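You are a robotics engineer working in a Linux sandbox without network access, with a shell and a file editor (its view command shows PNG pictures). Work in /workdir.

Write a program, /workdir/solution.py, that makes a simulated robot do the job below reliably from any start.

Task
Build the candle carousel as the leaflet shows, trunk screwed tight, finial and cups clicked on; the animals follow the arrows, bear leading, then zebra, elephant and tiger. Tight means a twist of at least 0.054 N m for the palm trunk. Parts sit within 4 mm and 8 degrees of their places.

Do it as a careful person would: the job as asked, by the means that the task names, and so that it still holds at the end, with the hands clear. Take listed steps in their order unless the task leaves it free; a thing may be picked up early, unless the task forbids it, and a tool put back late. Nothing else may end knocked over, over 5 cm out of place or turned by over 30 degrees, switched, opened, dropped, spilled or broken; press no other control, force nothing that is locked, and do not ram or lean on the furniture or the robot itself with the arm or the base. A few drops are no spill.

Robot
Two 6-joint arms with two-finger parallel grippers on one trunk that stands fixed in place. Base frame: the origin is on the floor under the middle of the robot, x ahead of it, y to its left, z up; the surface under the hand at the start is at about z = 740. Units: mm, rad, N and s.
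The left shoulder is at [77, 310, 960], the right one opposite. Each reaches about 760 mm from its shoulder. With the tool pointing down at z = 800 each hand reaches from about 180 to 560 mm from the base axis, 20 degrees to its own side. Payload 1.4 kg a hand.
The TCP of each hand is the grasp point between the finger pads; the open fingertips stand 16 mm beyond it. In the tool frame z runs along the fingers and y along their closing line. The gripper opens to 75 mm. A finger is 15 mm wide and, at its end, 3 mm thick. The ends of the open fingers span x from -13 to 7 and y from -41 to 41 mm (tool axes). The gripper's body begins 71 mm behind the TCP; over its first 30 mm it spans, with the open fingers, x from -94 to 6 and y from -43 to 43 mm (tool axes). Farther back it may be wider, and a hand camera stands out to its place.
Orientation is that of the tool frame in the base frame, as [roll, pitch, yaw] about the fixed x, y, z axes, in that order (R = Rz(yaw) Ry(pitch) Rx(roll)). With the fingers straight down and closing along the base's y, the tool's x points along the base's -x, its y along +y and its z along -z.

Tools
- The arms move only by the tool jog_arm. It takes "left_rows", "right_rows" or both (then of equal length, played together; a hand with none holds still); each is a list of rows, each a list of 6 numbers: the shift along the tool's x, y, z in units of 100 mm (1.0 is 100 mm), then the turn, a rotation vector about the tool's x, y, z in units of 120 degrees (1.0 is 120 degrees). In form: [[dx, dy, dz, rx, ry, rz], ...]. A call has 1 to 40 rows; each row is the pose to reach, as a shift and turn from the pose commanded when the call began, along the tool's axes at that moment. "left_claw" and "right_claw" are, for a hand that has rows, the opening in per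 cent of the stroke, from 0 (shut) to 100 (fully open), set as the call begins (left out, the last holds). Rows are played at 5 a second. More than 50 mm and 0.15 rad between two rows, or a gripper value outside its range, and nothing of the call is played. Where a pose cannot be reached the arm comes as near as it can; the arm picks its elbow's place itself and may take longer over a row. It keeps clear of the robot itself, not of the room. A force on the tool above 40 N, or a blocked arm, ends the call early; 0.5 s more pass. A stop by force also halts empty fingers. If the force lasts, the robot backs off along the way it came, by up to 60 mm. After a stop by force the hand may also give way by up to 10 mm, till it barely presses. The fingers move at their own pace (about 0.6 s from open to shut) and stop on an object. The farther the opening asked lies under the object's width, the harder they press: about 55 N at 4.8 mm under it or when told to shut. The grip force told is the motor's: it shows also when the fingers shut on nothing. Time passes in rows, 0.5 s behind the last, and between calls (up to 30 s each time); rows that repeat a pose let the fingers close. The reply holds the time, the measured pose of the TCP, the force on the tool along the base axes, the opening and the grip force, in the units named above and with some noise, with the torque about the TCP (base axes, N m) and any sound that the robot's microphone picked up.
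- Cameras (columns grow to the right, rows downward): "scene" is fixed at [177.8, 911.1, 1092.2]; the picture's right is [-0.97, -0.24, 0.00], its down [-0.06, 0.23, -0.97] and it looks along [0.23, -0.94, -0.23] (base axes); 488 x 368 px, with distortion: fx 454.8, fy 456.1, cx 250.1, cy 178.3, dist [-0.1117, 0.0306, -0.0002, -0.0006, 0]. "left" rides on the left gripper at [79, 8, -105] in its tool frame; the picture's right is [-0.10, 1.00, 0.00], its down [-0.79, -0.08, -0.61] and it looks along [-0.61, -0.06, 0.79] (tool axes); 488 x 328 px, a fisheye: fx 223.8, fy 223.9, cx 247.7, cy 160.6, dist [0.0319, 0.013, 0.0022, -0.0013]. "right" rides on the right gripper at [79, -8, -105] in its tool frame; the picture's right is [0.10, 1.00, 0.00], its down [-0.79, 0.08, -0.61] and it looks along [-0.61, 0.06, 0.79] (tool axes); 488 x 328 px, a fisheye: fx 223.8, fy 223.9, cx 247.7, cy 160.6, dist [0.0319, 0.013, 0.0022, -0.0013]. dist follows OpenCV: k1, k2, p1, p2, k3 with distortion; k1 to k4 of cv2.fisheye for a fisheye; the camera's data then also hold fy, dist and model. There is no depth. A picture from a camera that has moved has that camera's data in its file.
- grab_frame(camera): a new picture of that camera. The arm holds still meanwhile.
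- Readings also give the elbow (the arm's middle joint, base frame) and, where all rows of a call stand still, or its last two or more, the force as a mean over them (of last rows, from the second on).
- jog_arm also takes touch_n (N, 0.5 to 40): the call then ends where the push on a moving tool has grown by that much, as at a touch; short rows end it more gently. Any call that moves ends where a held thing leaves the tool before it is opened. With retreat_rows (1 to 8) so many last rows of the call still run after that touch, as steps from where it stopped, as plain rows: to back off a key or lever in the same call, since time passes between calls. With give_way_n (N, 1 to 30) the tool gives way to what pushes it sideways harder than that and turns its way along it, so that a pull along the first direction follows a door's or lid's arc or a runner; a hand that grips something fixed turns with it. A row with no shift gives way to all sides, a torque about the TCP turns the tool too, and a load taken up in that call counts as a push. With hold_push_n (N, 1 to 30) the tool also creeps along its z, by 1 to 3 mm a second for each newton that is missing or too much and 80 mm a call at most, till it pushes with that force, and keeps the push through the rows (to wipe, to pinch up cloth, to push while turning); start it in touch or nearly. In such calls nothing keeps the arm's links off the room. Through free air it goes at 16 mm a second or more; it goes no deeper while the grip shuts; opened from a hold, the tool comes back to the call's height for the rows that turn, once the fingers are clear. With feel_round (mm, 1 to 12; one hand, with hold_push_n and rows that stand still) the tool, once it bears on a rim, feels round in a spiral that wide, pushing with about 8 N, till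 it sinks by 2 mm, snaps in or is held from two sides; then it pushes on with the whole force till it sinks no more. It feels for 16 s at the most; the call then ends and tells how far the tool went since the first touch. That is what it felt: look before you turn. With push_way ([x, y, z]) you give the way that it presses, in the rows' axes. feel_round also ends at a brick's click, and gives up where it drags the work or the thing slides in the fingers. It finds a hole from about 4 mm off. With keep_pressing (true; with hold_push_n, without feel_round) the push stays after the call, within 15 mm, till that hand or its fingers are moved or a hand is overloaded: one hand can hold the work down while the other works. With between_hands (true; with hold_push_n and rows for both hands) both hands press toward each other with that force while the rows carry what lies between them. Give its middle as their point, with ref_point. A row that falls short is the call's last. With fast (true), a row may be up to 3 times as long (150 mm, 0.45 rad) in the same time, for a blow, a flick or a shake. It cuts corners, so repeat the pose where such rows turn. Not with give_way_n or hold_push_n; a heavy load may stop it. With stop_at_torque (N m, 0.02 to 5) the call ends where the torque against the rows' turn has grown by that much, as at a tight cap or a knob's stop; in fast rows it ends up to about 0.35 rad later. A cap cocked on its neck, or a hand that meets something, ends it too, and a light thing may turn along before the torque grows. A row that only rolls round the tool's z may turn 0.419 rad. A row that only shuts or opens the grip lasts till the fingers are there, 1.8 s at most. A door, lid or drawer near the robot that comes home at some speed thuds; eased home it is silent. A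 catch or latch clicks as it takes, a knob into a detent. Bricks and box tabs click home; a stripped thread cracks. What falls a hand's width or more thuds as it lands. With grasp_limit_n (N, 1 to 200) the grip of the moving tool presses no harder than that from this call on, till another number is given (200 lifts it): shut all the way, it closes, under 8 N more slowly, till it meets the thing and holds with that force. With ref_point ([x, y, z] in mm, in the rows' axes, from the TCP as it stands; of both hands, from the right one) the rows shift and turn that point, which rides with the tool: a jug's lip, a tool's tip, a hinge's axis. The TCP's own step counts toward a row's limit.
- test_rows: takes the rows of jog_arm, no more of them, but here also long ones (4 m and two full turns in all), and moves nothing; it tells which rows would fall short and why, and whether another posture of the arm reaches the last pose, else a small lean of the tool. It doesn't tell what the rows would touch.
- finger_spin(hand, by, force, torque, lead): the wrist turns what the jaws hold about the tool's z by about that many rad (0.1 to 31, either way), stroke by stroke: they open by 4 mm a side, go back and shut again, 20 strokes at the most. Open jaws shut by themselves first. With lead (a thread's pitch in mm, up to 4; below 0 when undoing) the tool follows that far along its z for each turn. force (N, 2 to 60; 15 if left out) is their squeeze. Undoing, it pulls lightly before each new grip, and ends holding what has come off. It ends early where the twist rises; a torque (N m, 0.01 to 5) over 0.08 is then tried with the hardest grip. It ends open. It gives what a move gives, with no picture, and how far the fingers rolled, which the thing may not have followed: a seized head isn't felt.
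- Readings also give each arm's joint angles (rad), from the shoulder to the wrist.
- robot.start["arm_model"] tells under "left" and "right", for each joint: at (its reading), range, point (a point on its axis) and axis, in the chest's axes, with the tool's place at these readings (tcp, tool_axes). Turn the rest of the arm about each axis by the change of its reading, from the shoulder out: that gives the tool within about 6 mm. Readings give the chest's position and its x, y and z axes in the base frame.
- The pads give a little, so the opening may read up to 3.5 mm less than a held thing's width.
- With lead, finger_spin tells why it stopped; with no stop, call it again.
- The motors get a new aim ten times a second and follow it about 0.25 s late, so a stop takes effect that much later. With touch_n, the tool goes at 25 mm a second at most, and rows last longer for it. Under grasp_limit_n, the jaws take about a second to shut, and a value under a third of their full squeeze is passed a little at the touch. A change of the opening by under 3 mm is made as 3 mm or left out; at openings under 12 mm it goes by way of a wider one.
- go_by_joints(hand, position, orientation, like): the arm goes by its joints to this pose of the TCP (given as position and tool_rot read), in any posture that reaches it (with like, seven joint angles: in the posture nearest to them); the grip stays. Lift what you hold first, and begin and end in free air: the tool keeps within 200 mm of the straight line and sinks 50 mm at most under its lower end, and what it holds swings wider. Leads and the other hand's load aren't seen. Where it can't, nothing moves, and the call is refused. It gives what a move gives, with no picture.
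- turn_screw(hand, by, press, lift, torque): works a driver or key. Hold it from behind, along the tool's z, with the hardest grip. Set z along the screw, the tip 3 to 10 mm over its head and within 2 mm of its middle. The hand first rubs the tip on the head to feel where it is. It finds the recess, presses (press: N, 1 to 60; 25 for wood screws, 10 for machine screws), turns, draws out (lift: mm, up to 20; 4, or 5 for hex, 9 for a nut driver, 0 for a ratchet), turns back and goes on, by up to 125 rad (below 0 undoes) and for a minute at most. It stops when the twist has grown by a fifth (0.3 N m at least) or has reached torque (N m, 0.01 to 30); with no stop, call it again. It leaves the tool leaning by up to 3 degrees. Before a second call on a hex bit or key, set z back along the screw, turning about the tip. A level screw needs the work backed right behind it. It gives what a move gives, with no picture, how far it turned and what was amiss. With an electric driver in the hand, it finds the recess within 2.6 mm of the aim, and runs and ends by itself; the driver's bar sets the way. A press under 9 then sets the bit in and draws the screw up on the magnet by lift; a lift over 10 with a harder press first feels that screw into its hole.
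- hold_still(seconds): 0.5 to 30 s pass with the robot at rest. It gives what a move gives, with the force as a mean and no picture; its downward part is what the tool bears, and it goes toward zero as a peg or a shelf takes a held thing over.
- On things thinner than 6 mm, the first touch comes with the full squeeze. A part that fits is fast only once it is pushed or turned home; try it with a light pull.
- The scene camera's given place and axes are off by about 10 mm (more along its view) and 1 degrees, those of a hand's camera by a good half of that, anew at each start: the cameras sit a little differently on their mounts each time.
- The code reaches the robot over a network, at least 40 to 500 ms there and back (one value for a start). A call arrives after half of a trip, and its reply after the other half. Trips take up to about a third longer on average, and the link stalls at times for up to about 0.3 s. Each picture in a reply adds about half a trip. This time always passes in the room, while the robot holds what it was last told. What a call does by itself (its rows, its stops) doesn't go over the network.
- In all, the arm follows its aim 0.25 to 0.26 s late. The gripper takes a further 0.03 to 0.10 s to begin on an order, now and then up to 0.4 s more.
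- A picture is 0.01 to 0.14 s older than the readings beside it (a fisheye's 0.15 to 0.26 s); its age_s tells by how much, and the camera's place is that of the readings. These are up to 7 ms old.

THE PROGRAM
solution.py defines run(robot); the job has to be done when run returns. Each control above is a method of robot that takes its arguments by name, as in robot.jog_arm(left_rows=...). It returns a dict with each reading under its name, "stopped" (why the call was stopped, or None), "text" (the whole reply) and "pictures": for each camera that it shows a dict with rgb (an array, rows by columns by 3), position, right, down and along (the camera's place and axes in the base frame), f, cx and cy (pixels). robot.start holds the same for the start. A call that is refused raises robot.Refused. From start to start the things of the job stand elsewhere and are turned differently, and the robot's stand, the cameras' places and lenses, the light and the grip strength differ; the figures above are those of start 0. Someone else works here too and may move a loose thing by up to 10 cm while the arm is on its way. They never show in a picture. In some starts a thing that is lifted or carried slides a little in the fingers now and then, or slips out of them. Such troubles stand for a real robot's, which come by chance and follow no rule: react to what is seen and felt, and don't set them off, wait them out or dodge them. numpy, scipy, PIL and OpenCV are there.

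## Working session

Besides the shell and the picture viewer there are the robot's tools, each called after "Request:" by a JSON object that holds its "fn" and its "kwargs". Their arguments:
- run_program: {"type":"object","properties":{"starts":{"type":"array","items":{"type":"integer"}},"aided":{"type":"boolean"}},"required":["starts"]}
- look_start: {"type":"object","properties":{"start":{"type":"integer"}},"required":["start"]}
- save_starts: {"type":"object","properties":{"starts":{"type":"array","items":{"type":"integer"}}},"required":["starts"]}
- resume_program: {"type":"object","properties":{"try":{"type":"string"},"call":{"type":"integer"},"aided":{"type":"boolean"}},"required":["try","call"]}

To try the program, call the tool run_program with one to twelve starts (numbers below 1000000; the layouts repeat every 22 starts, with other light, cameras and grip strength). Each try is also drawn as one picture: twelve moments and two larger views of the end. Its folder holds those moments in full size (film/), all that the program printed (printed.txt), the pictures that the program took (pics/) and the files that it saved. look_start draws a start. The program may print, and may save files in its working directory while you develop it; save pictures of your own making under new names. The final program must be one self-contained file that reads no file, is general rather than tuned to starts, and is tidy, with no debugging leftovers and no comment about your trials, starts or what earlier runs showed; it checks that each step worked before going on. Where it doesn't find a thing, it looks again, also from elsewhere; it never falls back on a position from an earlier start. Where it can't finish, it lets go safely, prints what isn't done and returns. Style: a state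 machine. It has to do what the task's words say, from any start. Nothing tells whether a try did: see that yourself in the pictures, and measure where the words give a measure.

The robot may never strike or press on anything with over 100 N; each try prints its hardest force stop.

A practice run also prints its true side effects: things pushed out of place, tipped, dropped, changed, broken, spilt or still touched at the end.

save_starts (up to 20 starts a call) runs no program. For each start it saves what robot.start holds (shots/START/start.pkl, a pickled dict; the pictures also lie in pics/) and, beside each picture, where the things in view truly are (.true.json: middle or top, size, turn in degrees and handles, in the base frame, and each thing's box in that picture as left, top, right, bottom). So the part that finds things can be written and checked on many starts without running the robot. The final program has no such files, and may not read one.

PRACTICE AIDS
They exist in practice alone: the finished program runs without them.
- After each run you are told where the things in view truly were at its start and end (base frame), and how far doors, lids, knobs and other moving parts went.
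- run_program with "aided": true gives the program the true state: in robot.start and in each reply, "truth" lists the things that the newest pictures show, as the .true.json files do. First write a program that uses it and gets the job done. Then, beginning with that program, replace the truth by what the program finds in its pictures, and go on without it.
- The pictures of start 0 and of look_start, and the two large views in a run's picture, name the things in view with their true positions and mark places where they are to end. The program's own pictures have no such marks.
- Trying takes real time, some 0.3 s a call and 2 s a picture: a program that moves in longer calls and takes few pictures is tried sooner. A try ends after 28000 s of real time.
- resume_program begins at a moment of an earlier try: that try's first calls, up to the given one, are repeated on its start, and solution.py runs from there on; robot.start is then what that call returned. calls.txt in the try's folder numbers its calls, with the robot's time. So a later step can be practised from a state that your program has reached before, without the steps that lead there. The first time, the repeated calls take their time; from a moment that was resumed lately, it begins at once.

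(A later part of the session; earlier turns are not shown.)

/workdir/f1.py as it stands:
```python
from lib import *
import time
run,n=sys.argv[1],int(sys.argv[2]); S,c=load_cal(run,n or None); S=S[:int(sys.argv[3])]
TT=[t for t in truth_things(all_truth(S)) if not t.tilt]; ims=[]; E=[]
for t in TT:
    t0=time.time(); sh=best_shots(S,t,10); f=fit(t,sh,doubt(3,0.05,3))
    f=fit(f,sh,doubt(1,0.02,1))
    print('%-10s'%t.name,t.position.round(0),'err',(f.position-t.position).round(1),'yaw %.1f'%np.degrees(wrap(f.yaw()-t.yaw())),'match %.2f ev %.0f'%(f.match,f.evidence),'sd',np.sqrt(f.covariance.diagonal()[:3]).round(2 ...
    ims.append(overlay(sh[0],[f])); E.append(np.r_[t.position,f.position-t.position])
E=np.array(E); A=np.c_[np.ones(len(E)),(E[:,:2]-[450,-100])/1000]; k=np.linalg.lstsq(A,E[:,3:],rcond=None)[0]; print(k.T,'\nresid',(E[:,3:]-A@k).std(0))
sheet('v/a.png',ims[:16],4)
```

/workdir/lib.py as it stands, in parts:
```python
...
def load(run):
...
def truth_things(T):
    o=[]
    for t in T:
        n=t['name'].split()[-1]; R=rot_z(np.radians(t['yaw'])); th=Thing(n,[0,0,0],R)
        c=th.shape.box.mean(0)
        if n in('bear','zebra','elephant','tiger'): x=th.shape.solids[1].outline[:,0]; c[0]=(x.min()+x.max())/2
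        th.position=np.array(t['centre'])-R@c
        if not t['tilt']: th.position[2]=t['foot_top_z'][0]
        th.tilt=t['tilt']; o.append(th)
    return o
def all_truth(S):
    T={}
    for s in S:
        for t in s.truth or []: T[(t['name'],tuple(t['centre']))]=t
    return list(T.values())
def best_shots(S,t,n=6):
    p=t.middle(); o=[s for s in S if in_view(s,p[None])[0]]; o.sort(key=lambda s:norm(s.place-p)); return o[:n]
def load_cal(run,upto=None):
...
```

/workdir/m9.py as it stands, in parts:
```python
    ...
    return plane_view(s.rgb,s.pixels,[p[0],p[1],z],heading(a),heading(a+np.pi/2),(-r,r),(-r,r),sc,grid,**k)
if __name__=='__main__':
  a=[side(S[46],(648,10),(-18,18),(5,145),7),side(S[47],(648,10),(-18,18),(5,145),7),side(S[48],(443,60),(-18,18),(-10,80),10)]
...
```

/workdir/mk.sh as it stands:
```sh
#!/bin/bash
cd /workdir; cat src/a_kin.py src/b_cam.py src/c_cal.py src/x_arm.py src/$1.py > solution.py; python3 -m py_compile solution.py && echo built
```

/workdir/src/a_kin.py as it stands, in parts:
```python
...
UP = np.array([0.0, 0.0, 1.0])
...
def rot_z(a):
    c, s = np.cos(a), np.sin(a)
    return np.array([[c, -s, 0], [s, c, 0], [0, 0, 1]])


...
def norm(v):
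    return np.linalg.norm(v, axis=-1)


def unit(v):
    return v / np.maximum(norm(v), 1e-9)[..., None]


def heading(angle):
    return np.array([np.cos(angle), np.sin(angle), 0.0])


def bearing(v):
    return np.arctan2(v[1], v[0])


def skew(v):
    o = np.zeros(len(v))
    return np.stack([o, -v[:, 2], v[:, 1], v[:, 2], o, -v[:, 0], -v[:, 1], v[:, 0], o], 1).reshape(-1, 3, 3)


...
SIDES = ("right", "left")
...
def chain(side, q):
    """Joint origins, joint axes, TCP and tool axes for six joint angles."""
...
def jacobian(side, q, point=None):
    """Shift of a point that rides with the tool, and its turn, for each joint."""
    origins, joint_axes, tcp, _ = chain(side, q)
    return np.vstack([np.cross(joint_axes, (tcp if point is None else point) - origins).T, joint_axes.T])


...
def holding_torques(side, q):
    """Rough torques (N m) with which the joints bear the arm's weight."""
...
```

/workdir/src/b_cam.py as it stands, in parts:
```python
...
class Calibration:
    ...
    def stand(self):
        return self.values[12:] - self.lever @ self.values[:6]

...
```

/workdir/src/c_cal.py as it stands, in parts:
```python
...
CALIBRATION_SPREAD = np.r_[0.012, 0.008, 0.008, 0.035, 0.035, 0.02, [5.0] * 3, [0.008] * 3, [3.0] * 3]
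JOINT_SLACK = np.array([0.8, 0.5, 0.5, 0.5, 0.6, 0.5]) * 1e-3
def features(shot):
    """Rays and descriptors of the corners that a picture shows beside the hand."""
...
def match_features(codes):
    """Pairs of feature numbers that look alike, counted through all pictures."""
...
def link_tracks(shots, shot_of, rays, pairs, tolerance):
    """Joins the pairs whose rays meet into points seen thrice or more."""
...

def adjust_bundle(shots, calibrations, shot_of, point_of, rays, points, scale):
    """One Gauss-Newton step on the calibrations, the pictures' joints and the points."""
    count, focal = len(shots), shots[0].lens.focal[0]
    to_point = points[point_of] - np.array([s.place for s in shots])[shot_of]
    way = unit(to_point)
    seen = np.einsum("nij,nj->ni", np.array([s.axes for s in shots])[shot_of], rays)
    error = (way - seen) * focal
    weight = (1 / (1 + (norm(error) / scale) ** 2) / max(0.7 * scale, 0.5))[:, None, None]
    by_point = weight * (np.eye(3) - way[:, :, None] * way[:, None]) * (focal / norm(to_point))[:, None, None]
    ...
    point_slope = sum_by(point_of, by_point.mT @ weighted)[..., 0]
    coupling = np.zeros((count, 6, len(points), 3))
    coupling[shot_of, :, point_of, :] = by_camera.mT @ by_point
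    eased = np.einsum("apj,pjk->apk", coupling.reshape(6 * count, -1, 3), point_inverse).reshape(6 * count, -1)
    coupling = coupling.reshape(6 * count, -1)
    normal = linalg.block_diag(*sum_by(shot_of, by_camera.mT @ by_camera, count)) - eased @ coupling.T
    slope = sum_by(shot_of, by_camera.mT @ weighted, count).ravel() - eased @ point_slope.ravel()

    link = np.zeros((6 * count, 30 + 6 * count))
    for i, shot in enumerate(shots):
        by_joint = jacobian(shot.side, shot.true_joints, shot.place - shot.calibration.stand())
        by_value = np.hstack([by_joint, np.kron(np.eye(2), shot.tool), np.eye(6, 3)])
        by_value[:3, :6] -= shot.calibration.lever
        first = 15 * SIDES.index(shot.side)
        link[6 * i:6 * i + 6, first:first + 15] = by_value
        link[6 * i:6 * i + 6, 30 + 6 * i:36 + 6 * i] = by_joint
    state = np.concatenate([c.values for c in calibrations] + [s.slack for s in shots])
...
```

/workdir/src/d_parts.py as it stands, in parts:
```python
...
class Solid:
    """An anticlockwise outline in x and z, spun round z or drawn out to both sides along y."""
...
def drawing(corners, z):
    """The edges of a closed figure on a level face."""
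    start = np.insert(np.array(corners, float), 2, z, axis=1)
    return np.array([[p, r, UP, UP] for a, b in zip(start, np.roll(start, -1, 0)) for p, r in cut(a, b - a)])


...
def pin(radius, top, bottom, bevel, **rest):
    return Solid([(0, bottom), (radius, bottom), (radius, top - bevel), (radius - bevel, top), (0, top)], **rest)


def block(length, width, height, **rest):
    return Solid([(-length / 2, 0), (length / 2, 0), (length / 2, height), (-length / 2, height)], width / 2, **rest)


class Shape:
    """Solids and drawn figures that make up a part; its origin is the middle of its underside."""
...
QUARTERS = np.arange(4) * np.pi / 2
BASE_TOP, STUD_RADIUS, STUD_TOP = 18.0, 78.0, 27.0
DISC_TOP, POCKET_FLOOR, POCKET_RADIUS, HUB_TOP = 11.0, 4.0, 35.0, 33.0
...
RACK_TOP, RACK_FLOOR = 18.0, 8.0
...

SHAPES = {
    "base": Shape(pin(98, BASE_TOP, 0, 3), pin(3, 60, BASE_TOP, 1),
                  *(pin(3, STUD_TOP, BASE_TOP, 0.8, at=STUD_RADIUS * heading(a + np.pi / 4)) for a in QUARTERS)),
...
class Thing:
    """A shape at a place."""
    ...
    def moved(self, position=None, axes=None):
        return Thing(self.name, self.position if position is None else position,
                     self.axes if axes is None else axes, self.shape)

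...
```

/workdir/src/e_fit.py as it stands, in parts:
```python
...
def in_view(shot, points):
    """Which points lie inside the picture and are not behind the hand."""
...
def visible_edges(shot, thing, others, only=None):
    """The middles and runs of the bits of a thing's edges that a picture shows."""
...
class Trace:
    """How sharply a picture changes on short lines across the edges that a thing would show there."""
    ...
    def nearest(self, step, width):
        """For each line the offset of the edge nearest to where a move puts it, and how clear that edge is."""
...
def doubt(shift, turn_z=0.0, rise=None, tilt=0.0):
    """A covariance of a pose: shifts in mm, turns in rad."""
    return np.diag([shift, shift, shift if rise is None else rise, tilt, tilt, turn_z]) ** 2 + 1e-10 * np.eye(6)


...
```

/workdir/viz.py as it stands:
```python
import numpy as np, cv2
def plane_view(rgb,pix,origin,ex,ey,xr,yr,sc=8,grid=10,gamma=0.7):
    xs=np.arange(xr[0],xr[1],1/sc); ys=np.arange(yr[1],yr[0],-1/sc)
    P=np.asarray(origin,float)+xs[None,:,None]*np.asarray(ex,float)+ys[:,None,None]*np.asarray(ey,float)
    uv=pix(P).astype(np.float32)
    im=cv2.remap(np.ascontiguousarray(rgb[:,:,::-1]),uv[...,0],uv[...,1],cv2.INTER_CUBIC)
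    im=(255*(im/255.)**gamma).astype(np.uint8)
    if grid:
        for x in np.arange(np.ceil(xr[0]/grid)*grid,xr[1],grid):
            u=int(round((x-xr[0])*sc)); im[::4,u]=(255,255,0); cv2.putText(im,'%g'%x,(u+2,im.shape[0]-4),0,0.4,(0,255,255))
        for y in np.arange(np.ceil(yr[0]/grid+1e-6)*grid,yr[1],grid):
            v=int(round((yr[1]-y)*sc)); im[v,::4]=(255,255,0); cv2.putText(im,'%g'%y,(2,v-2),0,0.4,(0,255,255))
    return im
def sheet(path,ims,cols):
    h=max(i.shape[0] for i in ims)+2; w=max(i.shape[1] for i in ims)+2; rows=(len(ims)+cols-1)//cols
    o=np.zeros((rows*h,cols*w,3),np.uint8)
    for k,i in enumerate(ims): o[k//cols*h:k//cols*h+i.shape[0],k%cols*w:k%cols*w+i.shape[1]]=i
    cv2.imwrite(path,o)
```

View /workdir/v/a.png

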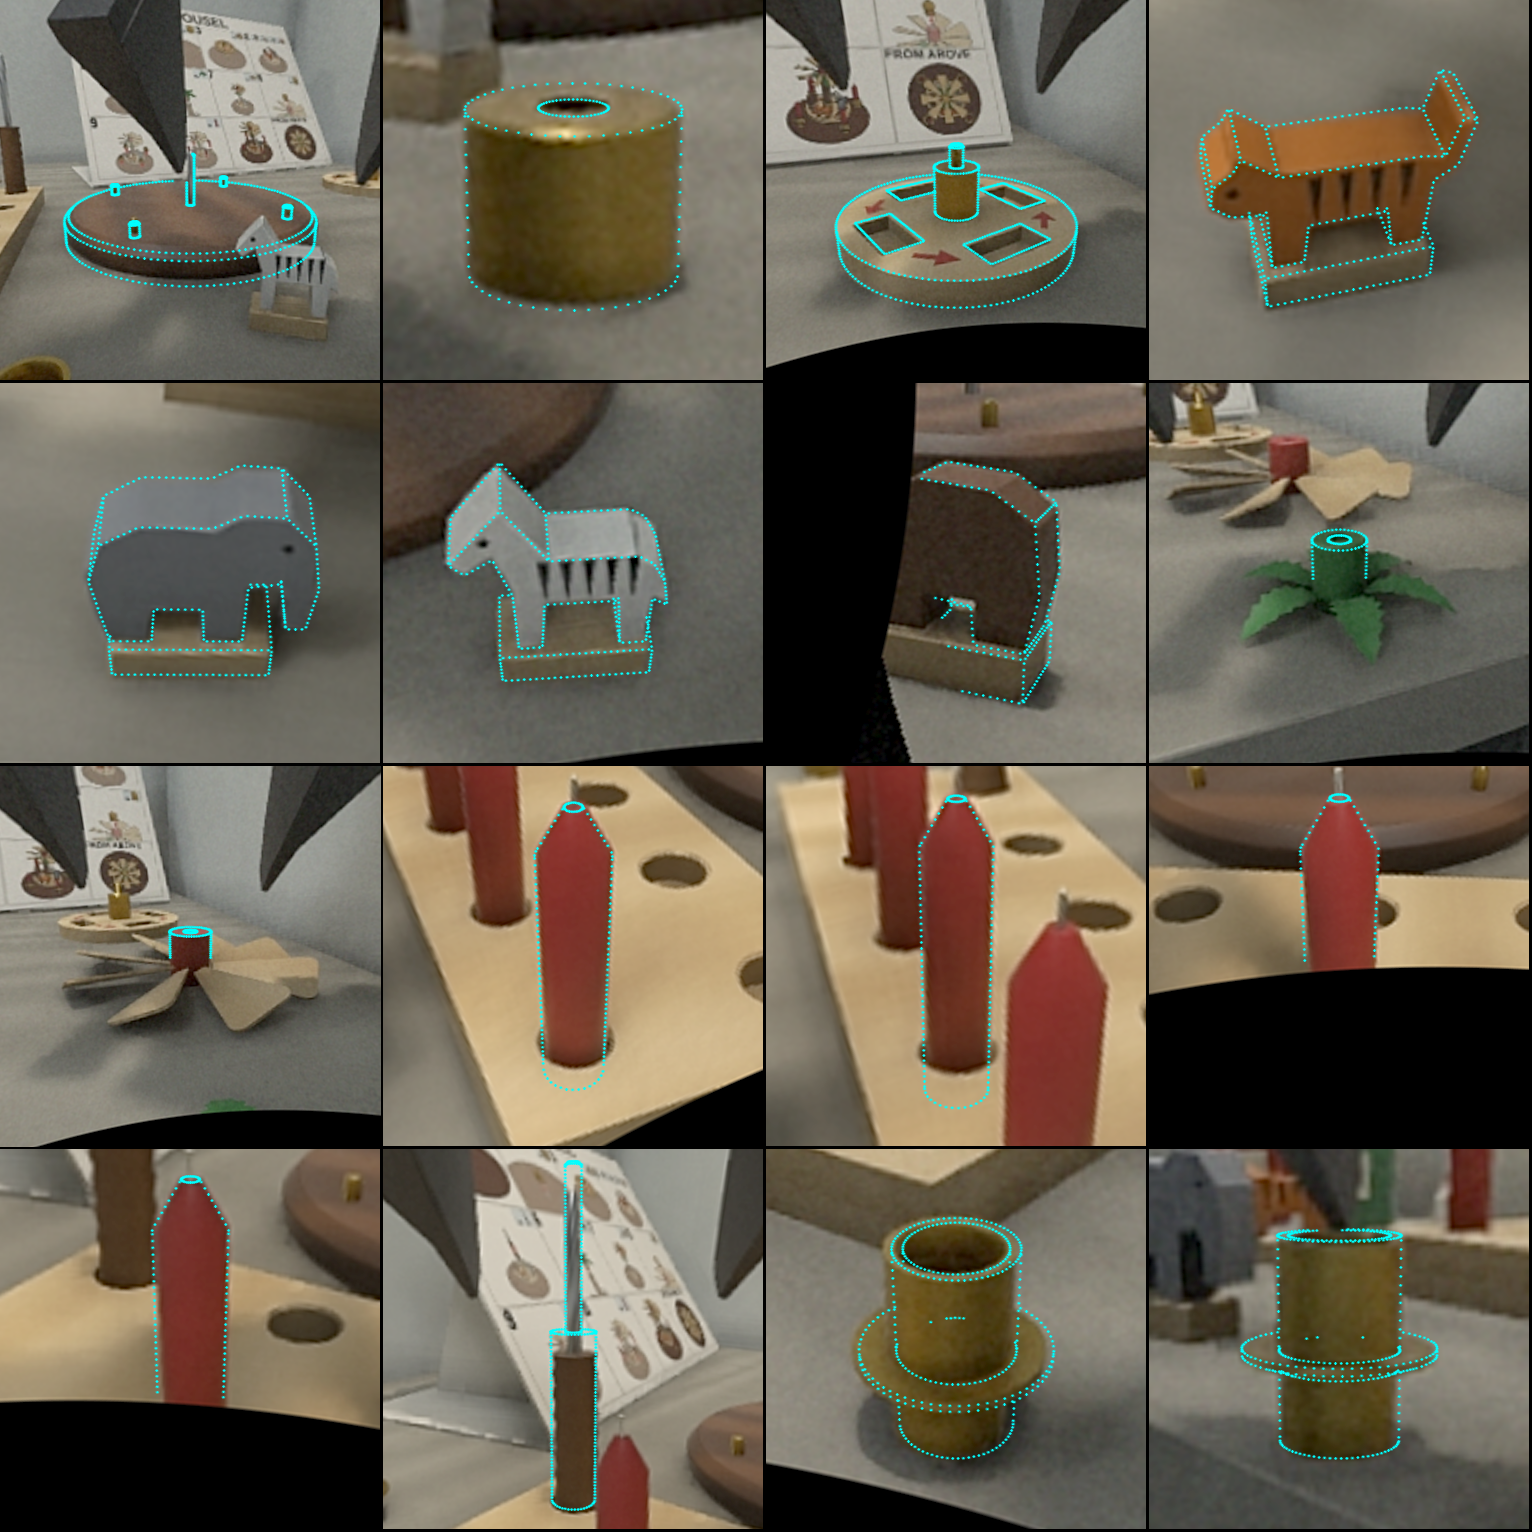

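```bash
cd /workdir && python3 f1.py 007_start11 68 68; python3 f1.py 008_start10 0 28;  python3 f1.py 010_start3 0 28
```

```text
base       [ 383. -165.  740.] err [-2.4 -1.  -6.6] yaw 0.2 match 0.35 ev 2964 sd [0.06 0.09 0.07] 0.85s
collar     [ 255. -140.  740.] err [-0.1  2.  -4.9] yaw 1.5 match 0.47 ev 518 sd [0.15 0.2  0.27] 0.17s
turntable  [ 488. -352.  740.] err [-0.6  1.6 -2.3] yaw 0.5 match 0.65 ev 2448 sd [0.07 0.11 0.09] 0.64s
tiger      [199. -57. 740.] err [-1.4 -0.4  0.8] yaw -0.3 match 0.54 ev 1591 sd [0.1  0.12 0.13] 0.36s
elephant   [506. 139. 740.] err [-1.3  0.9 -0.5] yaw 0.8 match 0.65 ev 665 sd [0.31 0.22 0.33] 0.30s
zebra      [210. 101. 740.] err [-1.6  0.7  1.4] yaw -0.2 match 0.50 ev 1035 sd [0.12 0.14 0.2 ] 0.32s
bear       [ 228. -221.  740.] err [-1.   2.1 -2.8] yaw 0.3 match 0.56 ev 1030 sd [0.11 0.13 0.19] 0.28s
crown      [ 197. -339.  740.] err [-1.1  0.1 -2.1] yaw 0.0 match 0.59 ev 174 sd [0.22 0.24 0.39] 0.15s
fan        [ 329. -386.  740.] err [-0.4  0.3 -3. ] yaw -0.4 match 0.71 ev 352 sd [0.18 0.15 0.23] 0.19s
candle     [284.  75. 748.] err [-0.4  0.4  0.9] yaw 1.6 match 0.45 ev 631 sd [0.14 0.13 0.14] 0.17s
candle     [334.  73. 748.] err [ 0.3 -0.8 -0.4] yaw 2.1 match 0.40 ev 538 sd [0.21 0.18 0.19] 0.16s
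candle     [384.  70. 748.] err [ 0.6  0.1 -0.8] yaw 0.6 match 0.43 ev 384 sd [0.34 0.19 0.25] 0.15s
candle     [434.  68. 748.] err [ 0.3 -0.6 -2.1] yaw 1.8 match 0.46 ev 415 sd [0.32 0.21 0.24] 0.16s
trunk      [486.  15. 748.] err [-0.   0.8 -1.3] yaw 0.3 match 0.54 ev 751 sd [0.21 0.22 0.22] 0.27s
cup        [318. 166. 740.] err [-0.7  0.7 -0.3] yaw -0.4 match 0.59 ev 1094 sd [0.13 0.12 0.15] 0.39s
cup        [662.  90. 740.] err [ 2.5 -0.5 -5.8] yaw 0.0 match 0.54 ev 502 sd [0.49 0.3  0.44] 0.36s
[[-0.05  4.68  0.89]
 [ 0.37 -0.93 -1.12]
 [-3.05 -9.26  6.9 ]] 
resid [0.87 0.88 1.73]
base       [ 433. -115.  740.] err [ 4.4 -1.  -7.1] yaw -0.4 match 0.35 ev 2395 sd [0.2  0.19 0.2 ] 0.92s
collar     [ 355. -245.  740.] err [-3.1  0.5 -2.1] yaw 0.1 match 0.66 ev 228 sd [0.28 0.32 0.5 ] 0.17s
turntable  [ 556. -384.  740.] err [-2.7  1.1 -2.2] yaw 0.1 match 0.82 ev 1354 sd [0.27 0.3  0.34] 0.69s
tiger      [367. 178. 740.] err [-2.7  1.2 -0.6] yaw -0.2 match 0.63 ev 681 sd [0.27 0.28 0.41] 0.32s
elephant   [628. 181. 740.] err [-1.5  0.9 -3.3] yaw 0.4 match 0.66 ev 609 sd [0.41 0.3  0.44] 0.32s
zebra      [ 259. -159.  740.] err [-2.9  1.2  0.1] yaw 0.1 match 0.62 ev 575 sd [0.26 0.3  0.41] 0.30s
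bear       [291. -45. 740.] err [-1.3  0.3 -2.2] yaw -1.0 match 0.62 ev 445 sd [0.3  0.35 0.46] 0.22s
crown      [ 284. -294.  740.] err [-2.3 -1.5 -3.6] yaw -0.0 match 0.68 ev 118 sd [0.34 0.48 0.59] 0.12s
fan        [ 407. -352.  740.] err [-2.   0.1 -2.7] yaw 0.2 match 0.75 ev 188 sd [0.34 0.38 0.54] 0.19s
candle     [318. 106. 748.] err [-2.5  3.  -2.7] yaw -1.1 match 0.57 ev 210 sd [0.28 0.38 0.44] 0.14s
candle     [368. 101. 748.] err [-2.2  1.6 -4.5] yaw 0.7 match 0.52 ev 232 sd [0.26 0.28 0.44] 0.15s
candle     [417.  96. 748.] err [-1.1  1.8 -5.4] yaw 0.8 match 0.51 ev 237 sd [0.29 0.27 0.48] 0.15s
candle     [467.  91. 748.] err [-0.9  0.8 -6.3] yaw 1.1 match 0.49 ev 247 sd [0.31 0.28 0.48] 0.15s
trunk      [517.  36. 748.] err [-0.4  0.6 -3.2] yaw 1.1 match 0.53 ev 712 sd [0.22 0.22 0.26] 0.28s
cup        [603. 105. 740.] err [ 0.9  0.6 -5.9] yaw -0.0 match 0.48 ev 518 sd [0.38 0.31 0.42] 0.34s
[[-1.23  5.58  0.86]
 [ 0.58 -1.    2.86]
 [-3.57 -6.55 -1.74]] 
resid [1.72 0.89 1.78]
base       [ 562. -134.  740.] err [ -6.9  -5.2 -12. ] yaw -0.0 match 0.37 ev 2521 sd [0.17 0.2  0.23] 0.86s
collar     [ 350. -154.  740.] err [-4.8  0.  -3. ] yaw -0.1 match 0.79 ev 252 sd [0.26 0.28 0.48] 0.16s
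turntable  [ 627. -386.  740.] err [-2.5 -0.2 -9.6] yaw 0.1 match 0.77 ev 1406 sd [0.29 0.33 0.36] 0.67s
tiger      [438. 146. 740.] err [-5.   1.3 -1.9] yaw -0.2 match 0.74 ev 723 sd [0.29 0.27 0.44] 0.34s
elephant   [341.  54. 740.] err [-5.6  0.1 -0.3] yaw 0.1 match 0.70 ev 559 sd [0.25 0.29 0.41] 0.30s
zebra      [ 422. -132.  740.] err [-4.9  0.2 -2.2] yaw -0.6 match 0.74 ev 689 sd [0.27 0.25 0.46] 0.34s
bear       [ 400. -278.  740.] err [-5.1  1.2 -2.9] yaw 0.7 match 0.75 ev 660 sd [0.25 0.26 0.47] 0.32s
crown      [ 346. -383.  740.] err [-4.1 -0.8 -3.2] yaw -0.1 match 0.77 ev 146 sd [0.32 0.4  0.57] 0.15s
fan        [ 478. -410.  740.] err [-4.  -0.3 -6.2] yaw 0.3 match 0.81 ev 160 sd [0.45 0.47 0.58] 0.19s
candle     [443.  60. 748.] err [-4.3  1.3 -5. ] yaw 0.4 match 0.60 ev 235 sd [0.31 0.28 0.47] 0.16s
candle     [493.  60. 748.] err [-4.8  1.5 -5. ] yaw 0.5 match 0.63 ev 247 sd [0.28 0.29 0.4 ] 0.15s
candle     [543.  60. 748.] err [-4.4  1.8  3.4] yaw -0.5 match 0.60 ev 267 sd [0.32 0.3  0.42] 0.15s
candle     [593.  60. 748.] err [-4.4  1.7 -7.1] yaw -0.0 match 0.68 ev 235 sd [0.37 0.29 0.41] 0.15s
trunk      [648.  10. 748.] err [-3.4  1.5  2.3] yaw -1.0 match 0.65 ev 616 sd [0.4  0.26 0.35] 0.28s
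cup        [384. -41. 740.] err [-4.8  1.1 -5.9] yaw 0.2 match 0.66 ev 514 sd [0.3  0.32 0.45] 0.35s
[[-4.67  3.76 -1.74]
 [ 0.36 -0.97  3.86]
 [-3.75 -8.79  8.51]] 
resid [0.83 1.53 3.56]
```

```bash
cd /workdir && cat > f2.py <<'EOF'
from lib import *
S,c=load_cal('007_start11',68)
sh=S[62:68]
def tri(obs):
    A=0;b=0
    for s,P in obs:
        d=unit(P-s.place); M=np.eye(3)-np.outer(d,d); A=A+M; b=b+M@s.place
    return np.linalg.solve(A,b)
def side(s,p,xr,zr,sc=10,grid=5,**k):
    d=np.r_[np.array(p)-s.place[:2],0]; d=unit(d); ex=np.array([d[1],-d[0],0])
    return plane_view(s.rgb,s.pixels,[p[0],p[1],740],ex,UP,xr,zr,sc,grid,**k)
sp=Thing('sp',[383,-165,738],shape=Shape(pin(3,60,30,1))); f=fit(sp,sh,doubt(2,0,2)); print(f.position,f.match)
ims=[side(S[i],f.position[:2],(-12,12),(42,66),15,2,gamma=0.6) for i in (64,65,66,67)]
ST=[]
for a in QUARTERS:
    st=Thing('st',f.position+78*heading(a+np.pi/4),shape=Shape(pin(3,26,16,0.8))); g=fit(st,sh,doubt(1.5,0,1.5)); print(g.position-f.position,norm(g.position-f.position),g.match); ST.append(g)
    s=best_shots(sh,g,1)[0]; ims.append(side(s,g.position[:2],(-12,12),(6,30),15,2,gamma=0.6))
s=S[66]; d=unit(np.r_[f.position[:2]-s.place[:2],0]); ex=np.array([d[1],-d[0],0])
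for ang in (0,):
    p=f.position-98*d; ims.append(side(s,p[:2],(-12,12),(-6,18+0),15,2,gamma=0.5))
for sg in (1,-1):
    a=np.arccos(98/norm(f.position[:2]-s.place[:2])); p=f.position-98*(rot_z(sg*a)@d); ims.append(side(s,p[:2],(-12,12),(-4,20),15,2,gamma=0.5))
sheet('v/a.png',ims,4)
EOF
python3 f2.py
```

```text
[ 382.26 -164.38  737.85] 0.6027658845902901
[55.89 56.01  0.99] 79.13291315843281 0.5589112178830387
[-55.62  55.67   1.15] 78.70334264582921 0.6018596533001016
[-55.12 -55.4    0.99] 78.15619108401853 0.6625725800870768
[ 55.73 -55.12   0.32] 78.3860054894701 0.6032802787231102
```

View /workdir/v/a.png

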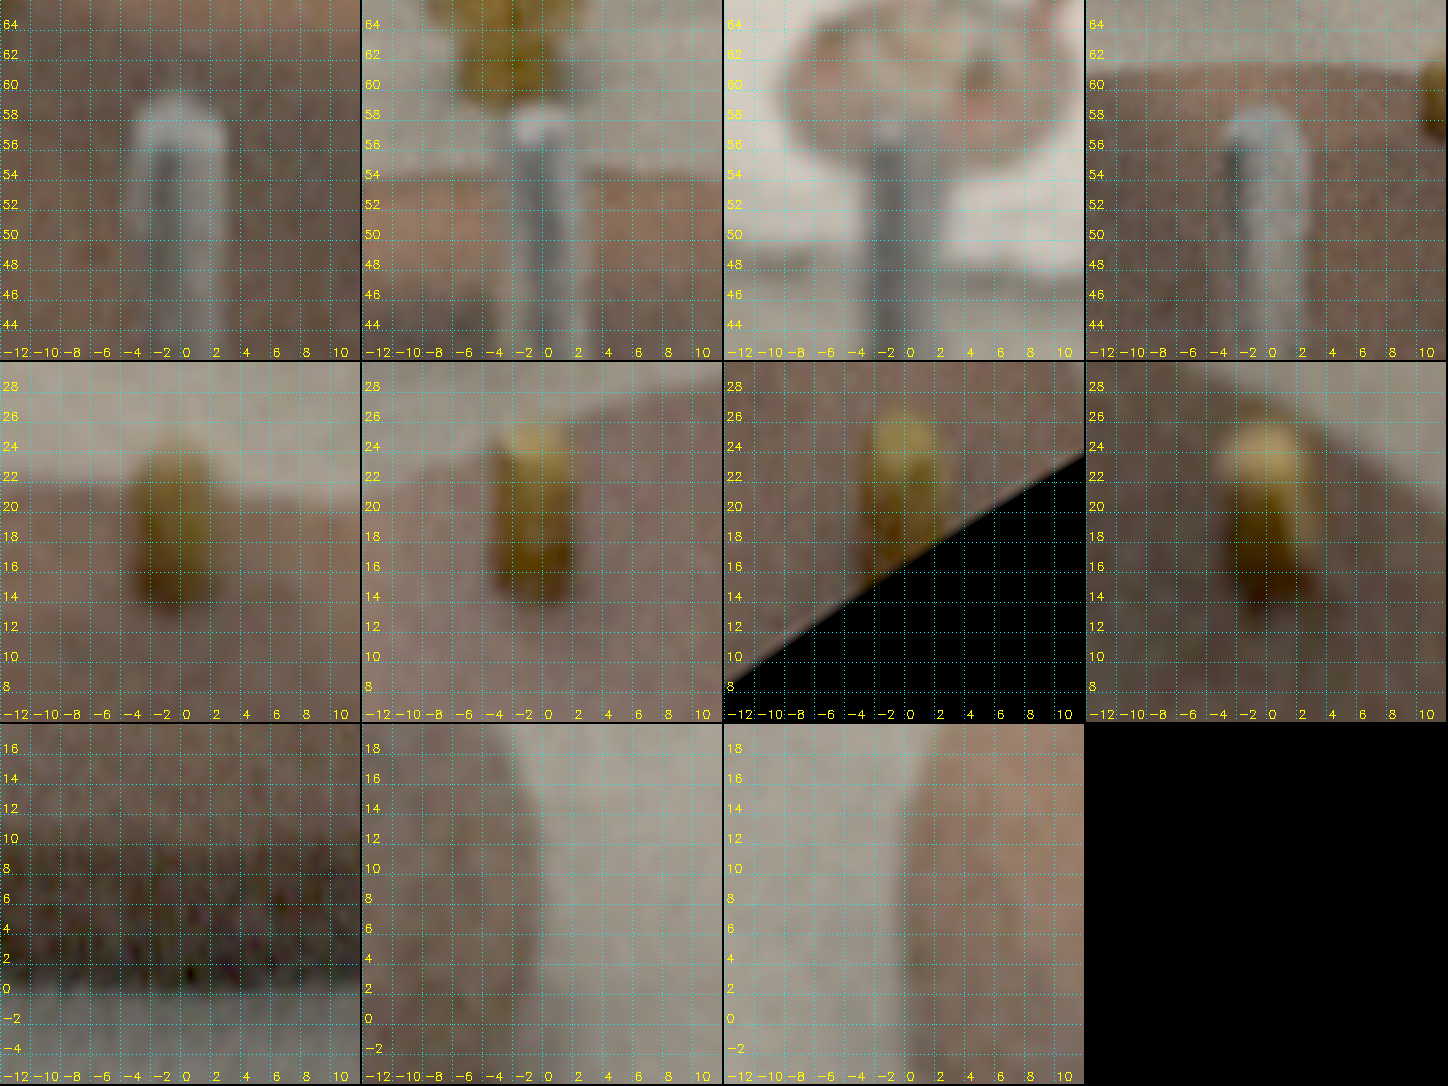

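```bash
cd /workdir && cat > f3.py <<'EOF'
from lib import *
S,c=load_cal('010_start3',49)
t=Thing('cup',[540,30,740]); sh=[s for s in S[:28] if in_view(s,np.array([[420,70,757.],[670,0,757],[670,70,757],[420,-10,757]])).all()]
sh.sort(key=lambda s:norm(s.place[:2]-[540,30]))
ims=[plane_view(s.rgb,s.pixels,[443-3.4,60+1.5,757-4],[1,0,0],[0,1,0],(-50,250),(-85,40),4.5,10) for s in sh[:2]]
s=S[48]; ims.append(plane_view(s.rgb,s.pixels,[443-3.4,60+1.5+17,740-3],[1,0,0],UP,(-50,250),(-20,40),4.5,10))
sheet('v/a.png',ims,1)
EOF
python3 f3.py
```

```text
(no output)
```

View /workdir/v/a.png

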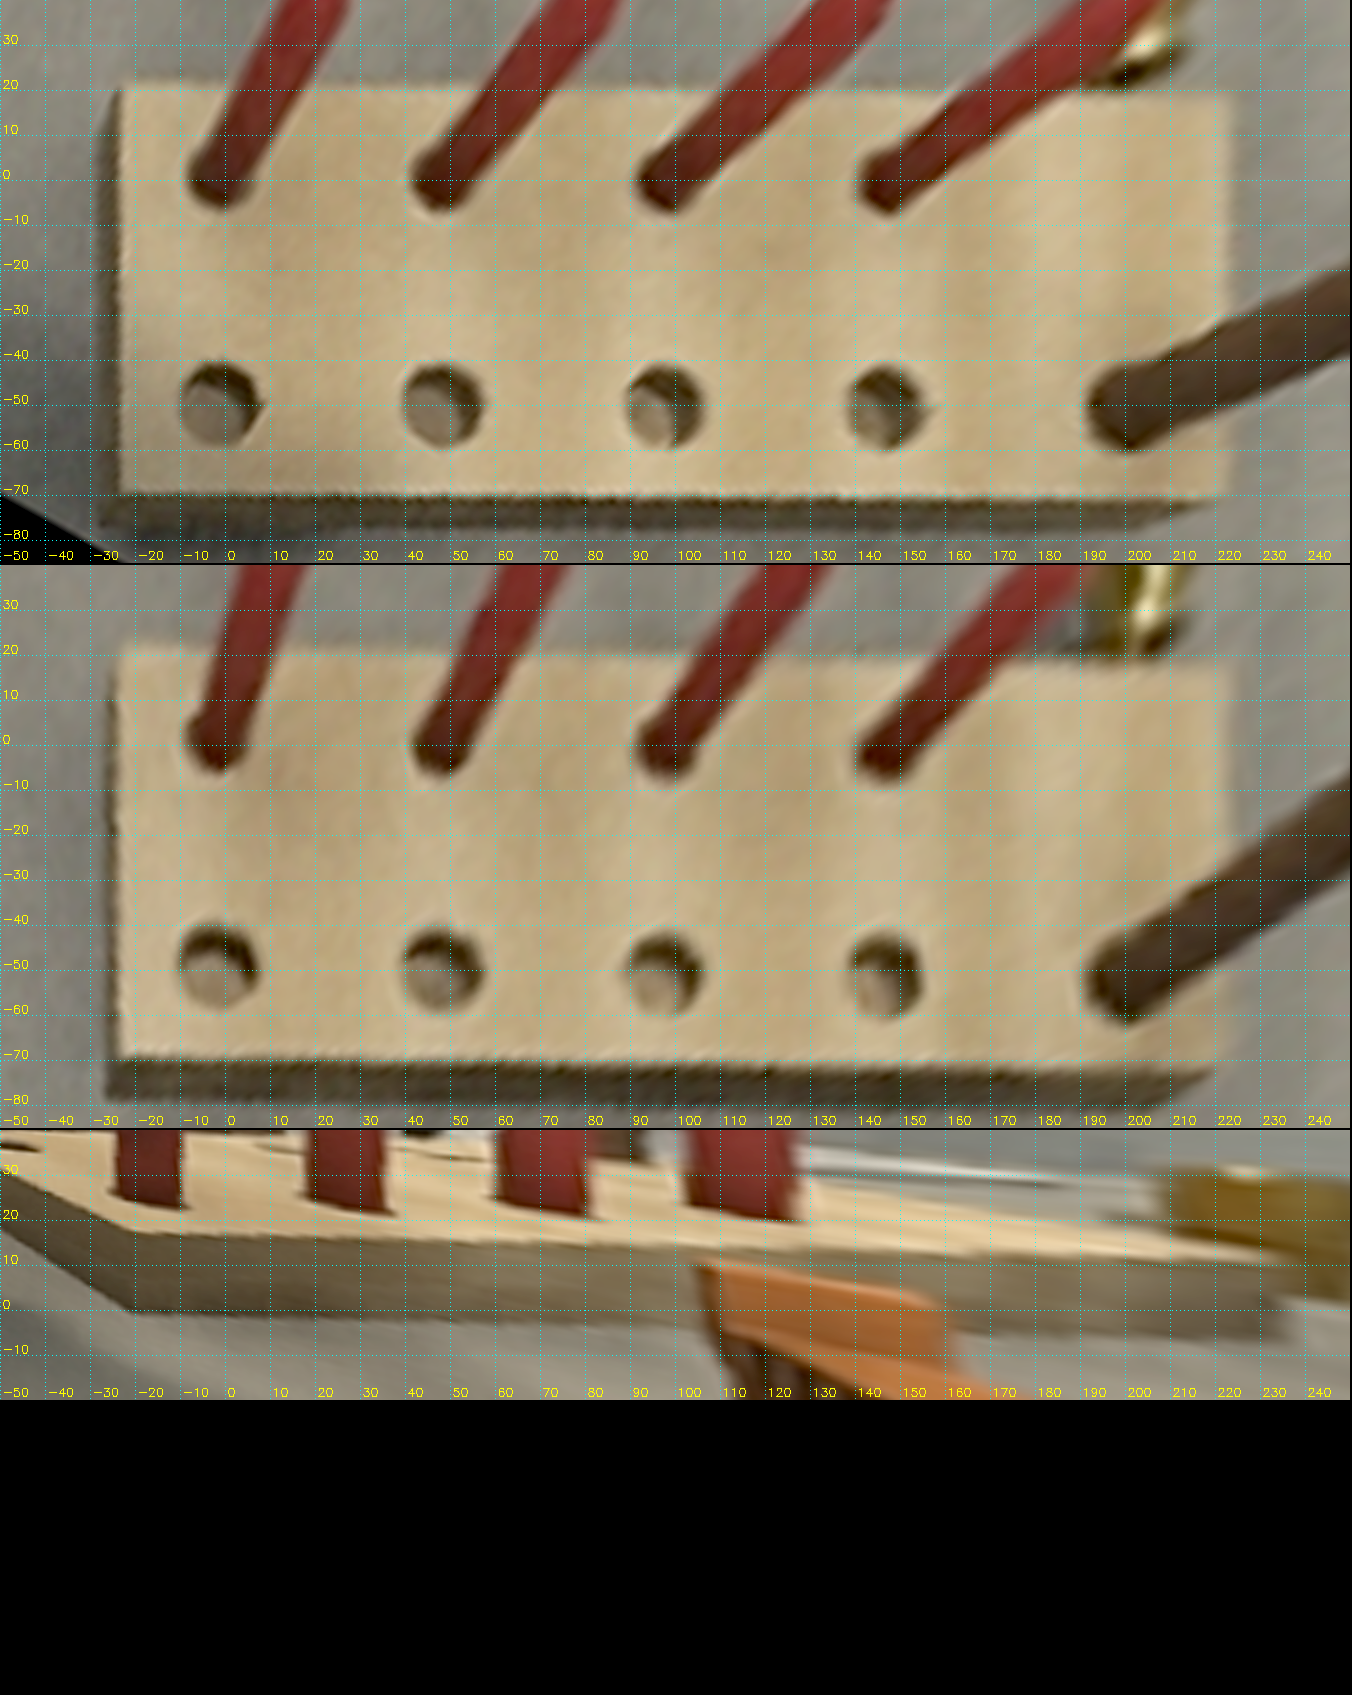

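```bash
cd /workdir && python3 - <<'EOF'
s=open('src/d_parts.py').read()
s=s.replace('''SHAPES = {
    "base": Shape(pin(98, BASE_TOP, 0, 3),''','''RACK_CANDLES = np.array([[x, 25.0, RACK_FLOOR] for x in (-102.5, -52.5, -2.5, 47.5)])
RACK_TRUNK = np.array([102.5, -25.0, RACK_FLOOR])
CIRCLE = np.array([heading(a)[:2] for a in np.arange(20) * np.pi / 10])

SHAPES = {
    "rack": Shape(block(249, 92, RACK_TOP), figures=[drawing(9.3 * CIRCLE + [x, -25], RACK_TOP) for x in RACK_CANDLES[:, 0]]),
    "base": Shape(Solid([(0, 0), (96, 0), (98, 2), (98, 12), (93, BASE_TOP), (0, BASE_TOP)]),''')
s=s.replace("BASE_TOP, STUD_RADIUS, STUD_TOP = 18.0, 78.0, 27.0","BASE_TOP, STUD_RADIUS, STUD_TOP = 17.0, 78.0, 27.0")
open('src/d_parts.py','w').write(s)
s=open('lib.py').read()
s=s.replace('''        th.tilt=t['tilt']; o.append(th)
''','''        th.tilt=t['tilt']; o.append(th)
    C=sorted([t for t in o if t.name=='candle'],key=lambda t:t.position[0])
    if len(C)==4 and all(abs(t.position[2]-748)<1 for t in C):
        R=rot_z(bearing(C[3].position-C[0].position)); r=Thing('rack',np.mean([t.position for t in C],0)-R@RACK_CANDLES.mean(0),R); r.tilt=0; o.append(r)
''')
open('lib.py','w').write(s)
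EOF
cat > k1.py <<'EOF'
from lib import *
import inspect
src=open('src/c_cal.py').read(); src=src[src.index('def adjust_bundle'):src.index('    link = np.zeros((6 * count')].replace('adjust_bundle','reduced')+'    return normal,slope\n'
exec(src)
OUT={}
for run,n in (('007_start11',68),('010_start3',49),('008_start10',28)):
    S,c=load_cal(run,n if n>28 else None); S=S[:n]
    rays,codes=zip(*(features(s) for s in S)); shot_of=np.repeat(np.arange(len(S)),[len(r) for r in rays]); rays,pairs=np.vstack(rays),match_features(codes)
    keep,point_of,points=link_tracks(S,shot_of,rays,pairs,0.012)
    for k in range(3): points,e=adjust_bundle(S,[c['right'],c['left']],shot_of[keep],point_of,rays[keep],points,1)
    N,g=reduced(S,None,shot_of[keep],point_of,rays[keep],points,1)
    TT=[t for t in truth_things(all_truth(S)) if not t.tilt]; F=[]
    for t in TT:
        u=t.moved(t.position+[-2,1,-3-0.016*(t.position[0]-450)]); oth=[o.moved(o.position+u.position-t.position) for o in TT if o is not t]
        f=fit(u,best_shots(S,t,10),doubt(2,0.03,1.2),oth); E=[]
        for i,s in enumerate(S):
            if s not in best_shots(S,t,20): continue
            P,R=visible_edges(s,f,oth)
            if len(P)<10: continue
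            tr=Trace(s,P,R,f.position,4); o,m=tr.nearest(np.zeros(6),0.8); w=m*tr.weights/0.6**2; w*=min(1,25/max(w.sum(),1e-3))
            E.append((i,(tr.slopes.T*w)@tr.slopes,(tr.slopes.T*w)@o))
        F.append((t.name,t.position,f.position,E)); print(t.name,(f.position-t.position).round(1),round(f.match,2))
    OUT[run]=dict(N=N,g=g,F=F,shots=[dict(side=s.side,q=s.joints,tq=s.true_joints,slack=s.slack,place=s.place,tool=s.tool,stand=s.calibration.stand(),lever=s.calibration.lever) for s in S],values={s:c[s].values for s in SIDES})
pickle.dump(OUT,open('k1.pkl','wb'))
EOF
python3 k1.py > /dev/null; cat > k2.py <<'EOF'
from lib import *
OUT=pickle.load(open('k1.pkl','rb'))
def extras(s):
    q=s['tq']; side=s['side']; pl=s['place']-s['stand']; J=jacobian(side,q,pl); T=holding_torques(side,q); o,ax,tcp,R=chain(side,q); z=np.zeros(3)
    E={}
    for j in (1,2,3,4): E['sag%d'%j]=-J[:,j]*T[j]*1e-3
    for j in range(6): E['gain%d'%j]=J[:,j]*(q[j]-[0,0.3,0,-0.3,0,0][j])*1e-3
    def rot(a,at): return np.r_[np.cross(a,pl-at),a]
    E['basesag']=rot(ax[1],o[0])*T[1]*-1e-3
    E['upper']=np.r_[unit(o[2]-o[1]),z]; E['fore']=np.r_[unit(o[3]-o[2]),z]; E['link']=np.r_[unit(o[4]-o[3]),z]; E['rad']=np.r_[unit(o[1]-o[0]),z]; E['lat']=np.r_[ax[1],z]
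    E['tiltx']=rot(np.eye(3)[0],o[0])*1e-3; E['tilty']=rot(np.eye(3)[1],o[0])*1e-3
    for k in (0,1): E['ctilt'+'xy'[k]]=rot(np.eye(3)[k],np.array([0,0,960.]))*1e-3
    return E
def solve(run,names,per_arm=(),anchor=True):
    D=OUT[run]; S=D['shots']; n=len(S); cols=[(k,None) for k in names]+[(k,s) for k in per_arm for s in SIDES]; m=30+6*n+len(cols); K=len(D['F'])
    L=np.zeros((6*n,m))
    for i,s in enumerate(S):
        J=jacobian(s['side'],s['tq'],s['place']-s['stand']); B=np.hstack([J,np.kron(np.eye(2),s['tool']),np.eye(6,3)]); B[:3,:6]-=s['lever']; f=15*SIDES.index(s['side'])
        L[6*i:6*i+6,f:f+15]=B; L[6*i:6*i+6,30+6*i:36+6*i]=J; E=extras(s)
        for k,(nm,sd) in enumerate(cols):
            if sd in(None,s['side']): L[6*i:6*i+6,30+6*n+k]=E[nm]
    state=np.concatenate([D['values'][s] for s in SIDES]+[s['slack'] for s in S]+[np.zeros(len(cols))])
    pr=np.r_[np.tile(CALIBRATION_SPREAD,2),np.tile(JOINT_SLACK,n),[30.]*len(cols)]**-2
    N=np.zeros((m+6*K,)*2); g=np.zeros(m+6*K); N[:m,:m]=L.T@D['N']@L+np.diag(pr); g[:m]=L.T@D['g']+pr*state; c0=(pr*state**2).sum()
    for k,(nm,tp,fp,E) in enumerate(D['F']):
        sl=slice(m+6*k,m+6*k+6); w=np.array([.5,.5,.5,.003,.003,.1])**-2*(1 if anchor and nm not in('base','rack') else 1e-4); e=np.r_[fp-tp,0,0,0]; N[sl,sl]+=np.diag(w); g[sl]+=w*e; c0+=(w*e*e).sum()
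        for i,H,b in E:
            T=np.eye(6); T[:3,3:]=-skew((fp-S[i]['place'])[None])[0]; A=np.zeros((6,m+6*K)); A[:,:m]=-T@L[6*i:6*i+6]; A[:,sl]=np.eye(6); N+=A.T@H@A; g-=A.T@b
    x=-np.linalg.solve(N,g); sd=np.sqrt(np.diag(np.linalg.inv(N))); st=state+x[:m]
    print('  ',run,'chi %.0f'%(c0+g@x),' '.join('%s%s=%.1f(%.1f)'%(a,(b or ' ')[0],v,s) for (a,b),v,s in zip(cols,st[30+6*n:],sd[30+6*n:m])),'| j',(st[[1,2,3,16,17,18]]*1e3).round(0))
if __name__=='__main__':
  for names,pa,an in (([],[],False),([],[],True),(['ctiltx','ctilty'],[],True),([],['tiltx','tilty'],True),(['sag1','sag2','sag3','sag4'],[],True),(['sag1','sag2','sag3','sag4','ctiltx','ctilty'],[],True),(['sag1','sag2','sag3','sag4','upper','fore','link','rad'],[],True),(['sag1','sag2','sag3','sag4'],['gain%d'%j for j in range(6)],True)):
    print(names,pa,an)
    for run in OUT: solve(run,names,pa,an)
EOF
python3 k2.py
```

```text
[] [] False
   007_start11 chi -335  | j [-9.  1. 68.  2. -5. 18.]
   010_start3 chi -237  | j [  9.  -0.  93.  11.   3. -13.]
   008_start10 chi -259  | j [ 3. -7. 44.  0. -4. 20.]
[] [] True
   007_start11 chi -99  | j [-9.  2. 68.  1. -5. 18.]
   010_start3 chi 48  | j [  7.   0.  93.   9.   3. -13.]
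   008_start10 chi -85  | j [-0. -6. 44. -3. -3. 21.]
['ctiltx', 'ctilty'] [] True
   007_start11 chi -150 ctiltx =-2.0(0.7) ctilty =-6.3(0.9) | j [-9.  1. 68.  2. -5. 18.]
   010_start3 chi -158 ctiltx =-3.7(0.7) ctilty =-14.9(1.1) | j [  9.   0.  93.  11.   3. -13.]
   008_start10 chi -123 ctiltx =2.2(0.9) ctilty =-6.4(1.3) | j [ 1. -6. 44. -1. -3. 20.]
[] ['tiltx', 'tilty'] True
   007_start11 chi -206 tiltxr=-3.8(0.8) tiltxl=0.1(0.8) tiltyr=-4.4(1.0) tiltyl=-6.5(1.0) | j [-11.   2.  68.   1.  -5.  17.]
   010_start3 chi -185 tiltxr=-5.0(0.8) tiltxl=-1.9(0.8) tiltyr=-13.6(1.2) tiltyl=-14.9(1.2) | j [  7.   1.  93.  11.   3. -13.]
   008_start10 chi -146 tiltxr=2.1(1.0) tiltxl=3.1(1.0) tiltyr=-9.5(1.4) tiltyl=-4.1(1.4) | j [ 3. -6. 44. -3. -3. 21.]
['sag1', 'sag2', 'sag3', 'sag4'] [] True
   007_start11 chi -122 sag1 =-0.2(0.1) sag2 =-0.3(0.2) sag3 =0.0(0.4) sag4 =1.3(1.5) | j [-6.  2. 68.  4. -4. 18.]
   010_start3 chi 27 sag1 =-0.1(0.1) sag2 =-0.5(0.2) sag3 =0.5(0.4) sag4 =0.2(1.4) | j [  9.   2.  93.  11.   4. -13.]
   008_start10 chi -95 sag1 =-0.2(0.1) sag2 =-0.5(0.6) sag3 =1.5(0.9) sag4 =0.2(1.8) | j [ 3. -4. 43.  1. -0. 19.]
['sag1', 'sag2', 'sag3', 'sag4', 'ctiltx', 'ctilty'] [] True
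   007_start11 chi -172 sag1 =-0.2(0.1) sag2 =-0.3(0.2) sag3 =-0.0(0.4) sag4 =1.8(1.5) ctiltx =-2.0(0.7) ctilty =-6.2(0.9) | j [-6.  2. 68.  5. -5. 18.]
   010_start3 chi -178 sag1 =-0.1(0.1) sag2 =-0.5(0.2) sag3 =0.7(0.4) sag4 =2.2(1.4) ctiltx =-3.8(0.7) ctilty =-14.9(1.1) | j [ 11.   2.  92.  14.   4. -13.]
   008_start10 chi -131 sag1 =-0.2(0.1) sag2 =-0.2(0.6) sag3 =1.2(0.9) sag4 =1.4(1.8) ctiltx =2.2(0.9) ctilty =-6.5(1.3) | j [ 4. -5. 43.  2. -2. 19.]
['sag1', 'sag2', 'sag3', 'sag4', 'upper', 'fore', 'link', 'rad'] [] True
   007_start11 chi -141 sag1 =-0.1(0.1) sag2 =0.1(0.3) sag3 =-0.0(0.4) sag4 =1.7(1.6) upper =0.0(0.2) fore =0.7(0.3) link =0.1(0.4) rad =0.2(0.3) | j [-8.  2. 67.  2. -4. 17.]
   010_start3 chi 19 sag1 =-0.1(0.1) sag2 =-0.5(0.3) sag3 =0.2(0.4) sag4 =0.6(1.5) upper =0.3(0.3) fore =0.3(0.3) link =-0.5(0.4) rad =0.6(0.5) | j [  8.   3.  93.  10.   5. -13.]
   008_start10 chi -101 sag1 =-0.1(0.1) sag2 =-0.6(0.6) sag3 =1.9(1.0) sag4 =0.2(1.9) upper =-0.2(0.3) fore =1.2(0.7) link =0.3(0.6) rad =-0.6(0.9) | j [ 1. -0. 42. -1.  3. 18.]
['sag1', 'sag2', 'sag3', 'sag4'] ['gain0', 'gain1', 'gain2', 'gain3', 'gain4', 'gain5'] True
   007_start11 chi -166 sag1 =-0.2(0.4) sag2 =-0.4(0.4) sag3 =1.4(1.0) sag4 =-15.6(11.9) gain0r=2.4(0.5) gain0l=1.0(0.5) gain1r=1.1(2.9) gain1l=2.2(2.9) gain2r=0.2(0.6) gain2l=2.6(0.8) gain3r=1.0(0.9) gain3l=2.5(1.1) gain4r=-7.2(5.1) gain4l=-6.9(5.1) gain5r=0.1(0.5) gain5l=0.4(0.5) | j [-8.  4. 68.  5. -6. 19.]
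   010_start3 chi -28 sag1 =0.6(0.4) sag2 =-1.9(0.4) sag3 =4.1(0.9) sag4 =2.9(9.6) gain0r=2.8(0.6) gain0l=0.7(0.8) gain1r=-4.8(3.4) gain1l=-5.5(3.3) gain2r=0.1(0.9) gain2l=1.3(1.0) gain3r=2.9(0.9) gain3l=3.5(1.0) gain4r=1.9(4.2) gain4l=0.8(3.9) gain5r=-0.5(0.5) gain5l=0.2(0.5) | j [  2.   9.  93.   8.   8. -12.]
   008_start10 chi -110 sag1 =-0.1(0.5) sag2 =-0.8(0.8) sag3 =0.3(1.7) sag4 =0.2(18.3) gain0r=2.4(0.9) gain0l=0.9(0.9) gain1r=-0.2(4.0) gain1l=-1.5(3.9) gain2r=-0.0(1.4) gain2l=-0.8(1.4) gain3r=-1.5(2.9) gain3l=-2.2(2.9) gain4r=2.0(8.1) gain4l=-1.3(8.0) gain5r=0.8(0.6) gain5l=0.3(0.6) | j [-0. -3. 46. -1. -0. 22.]
```

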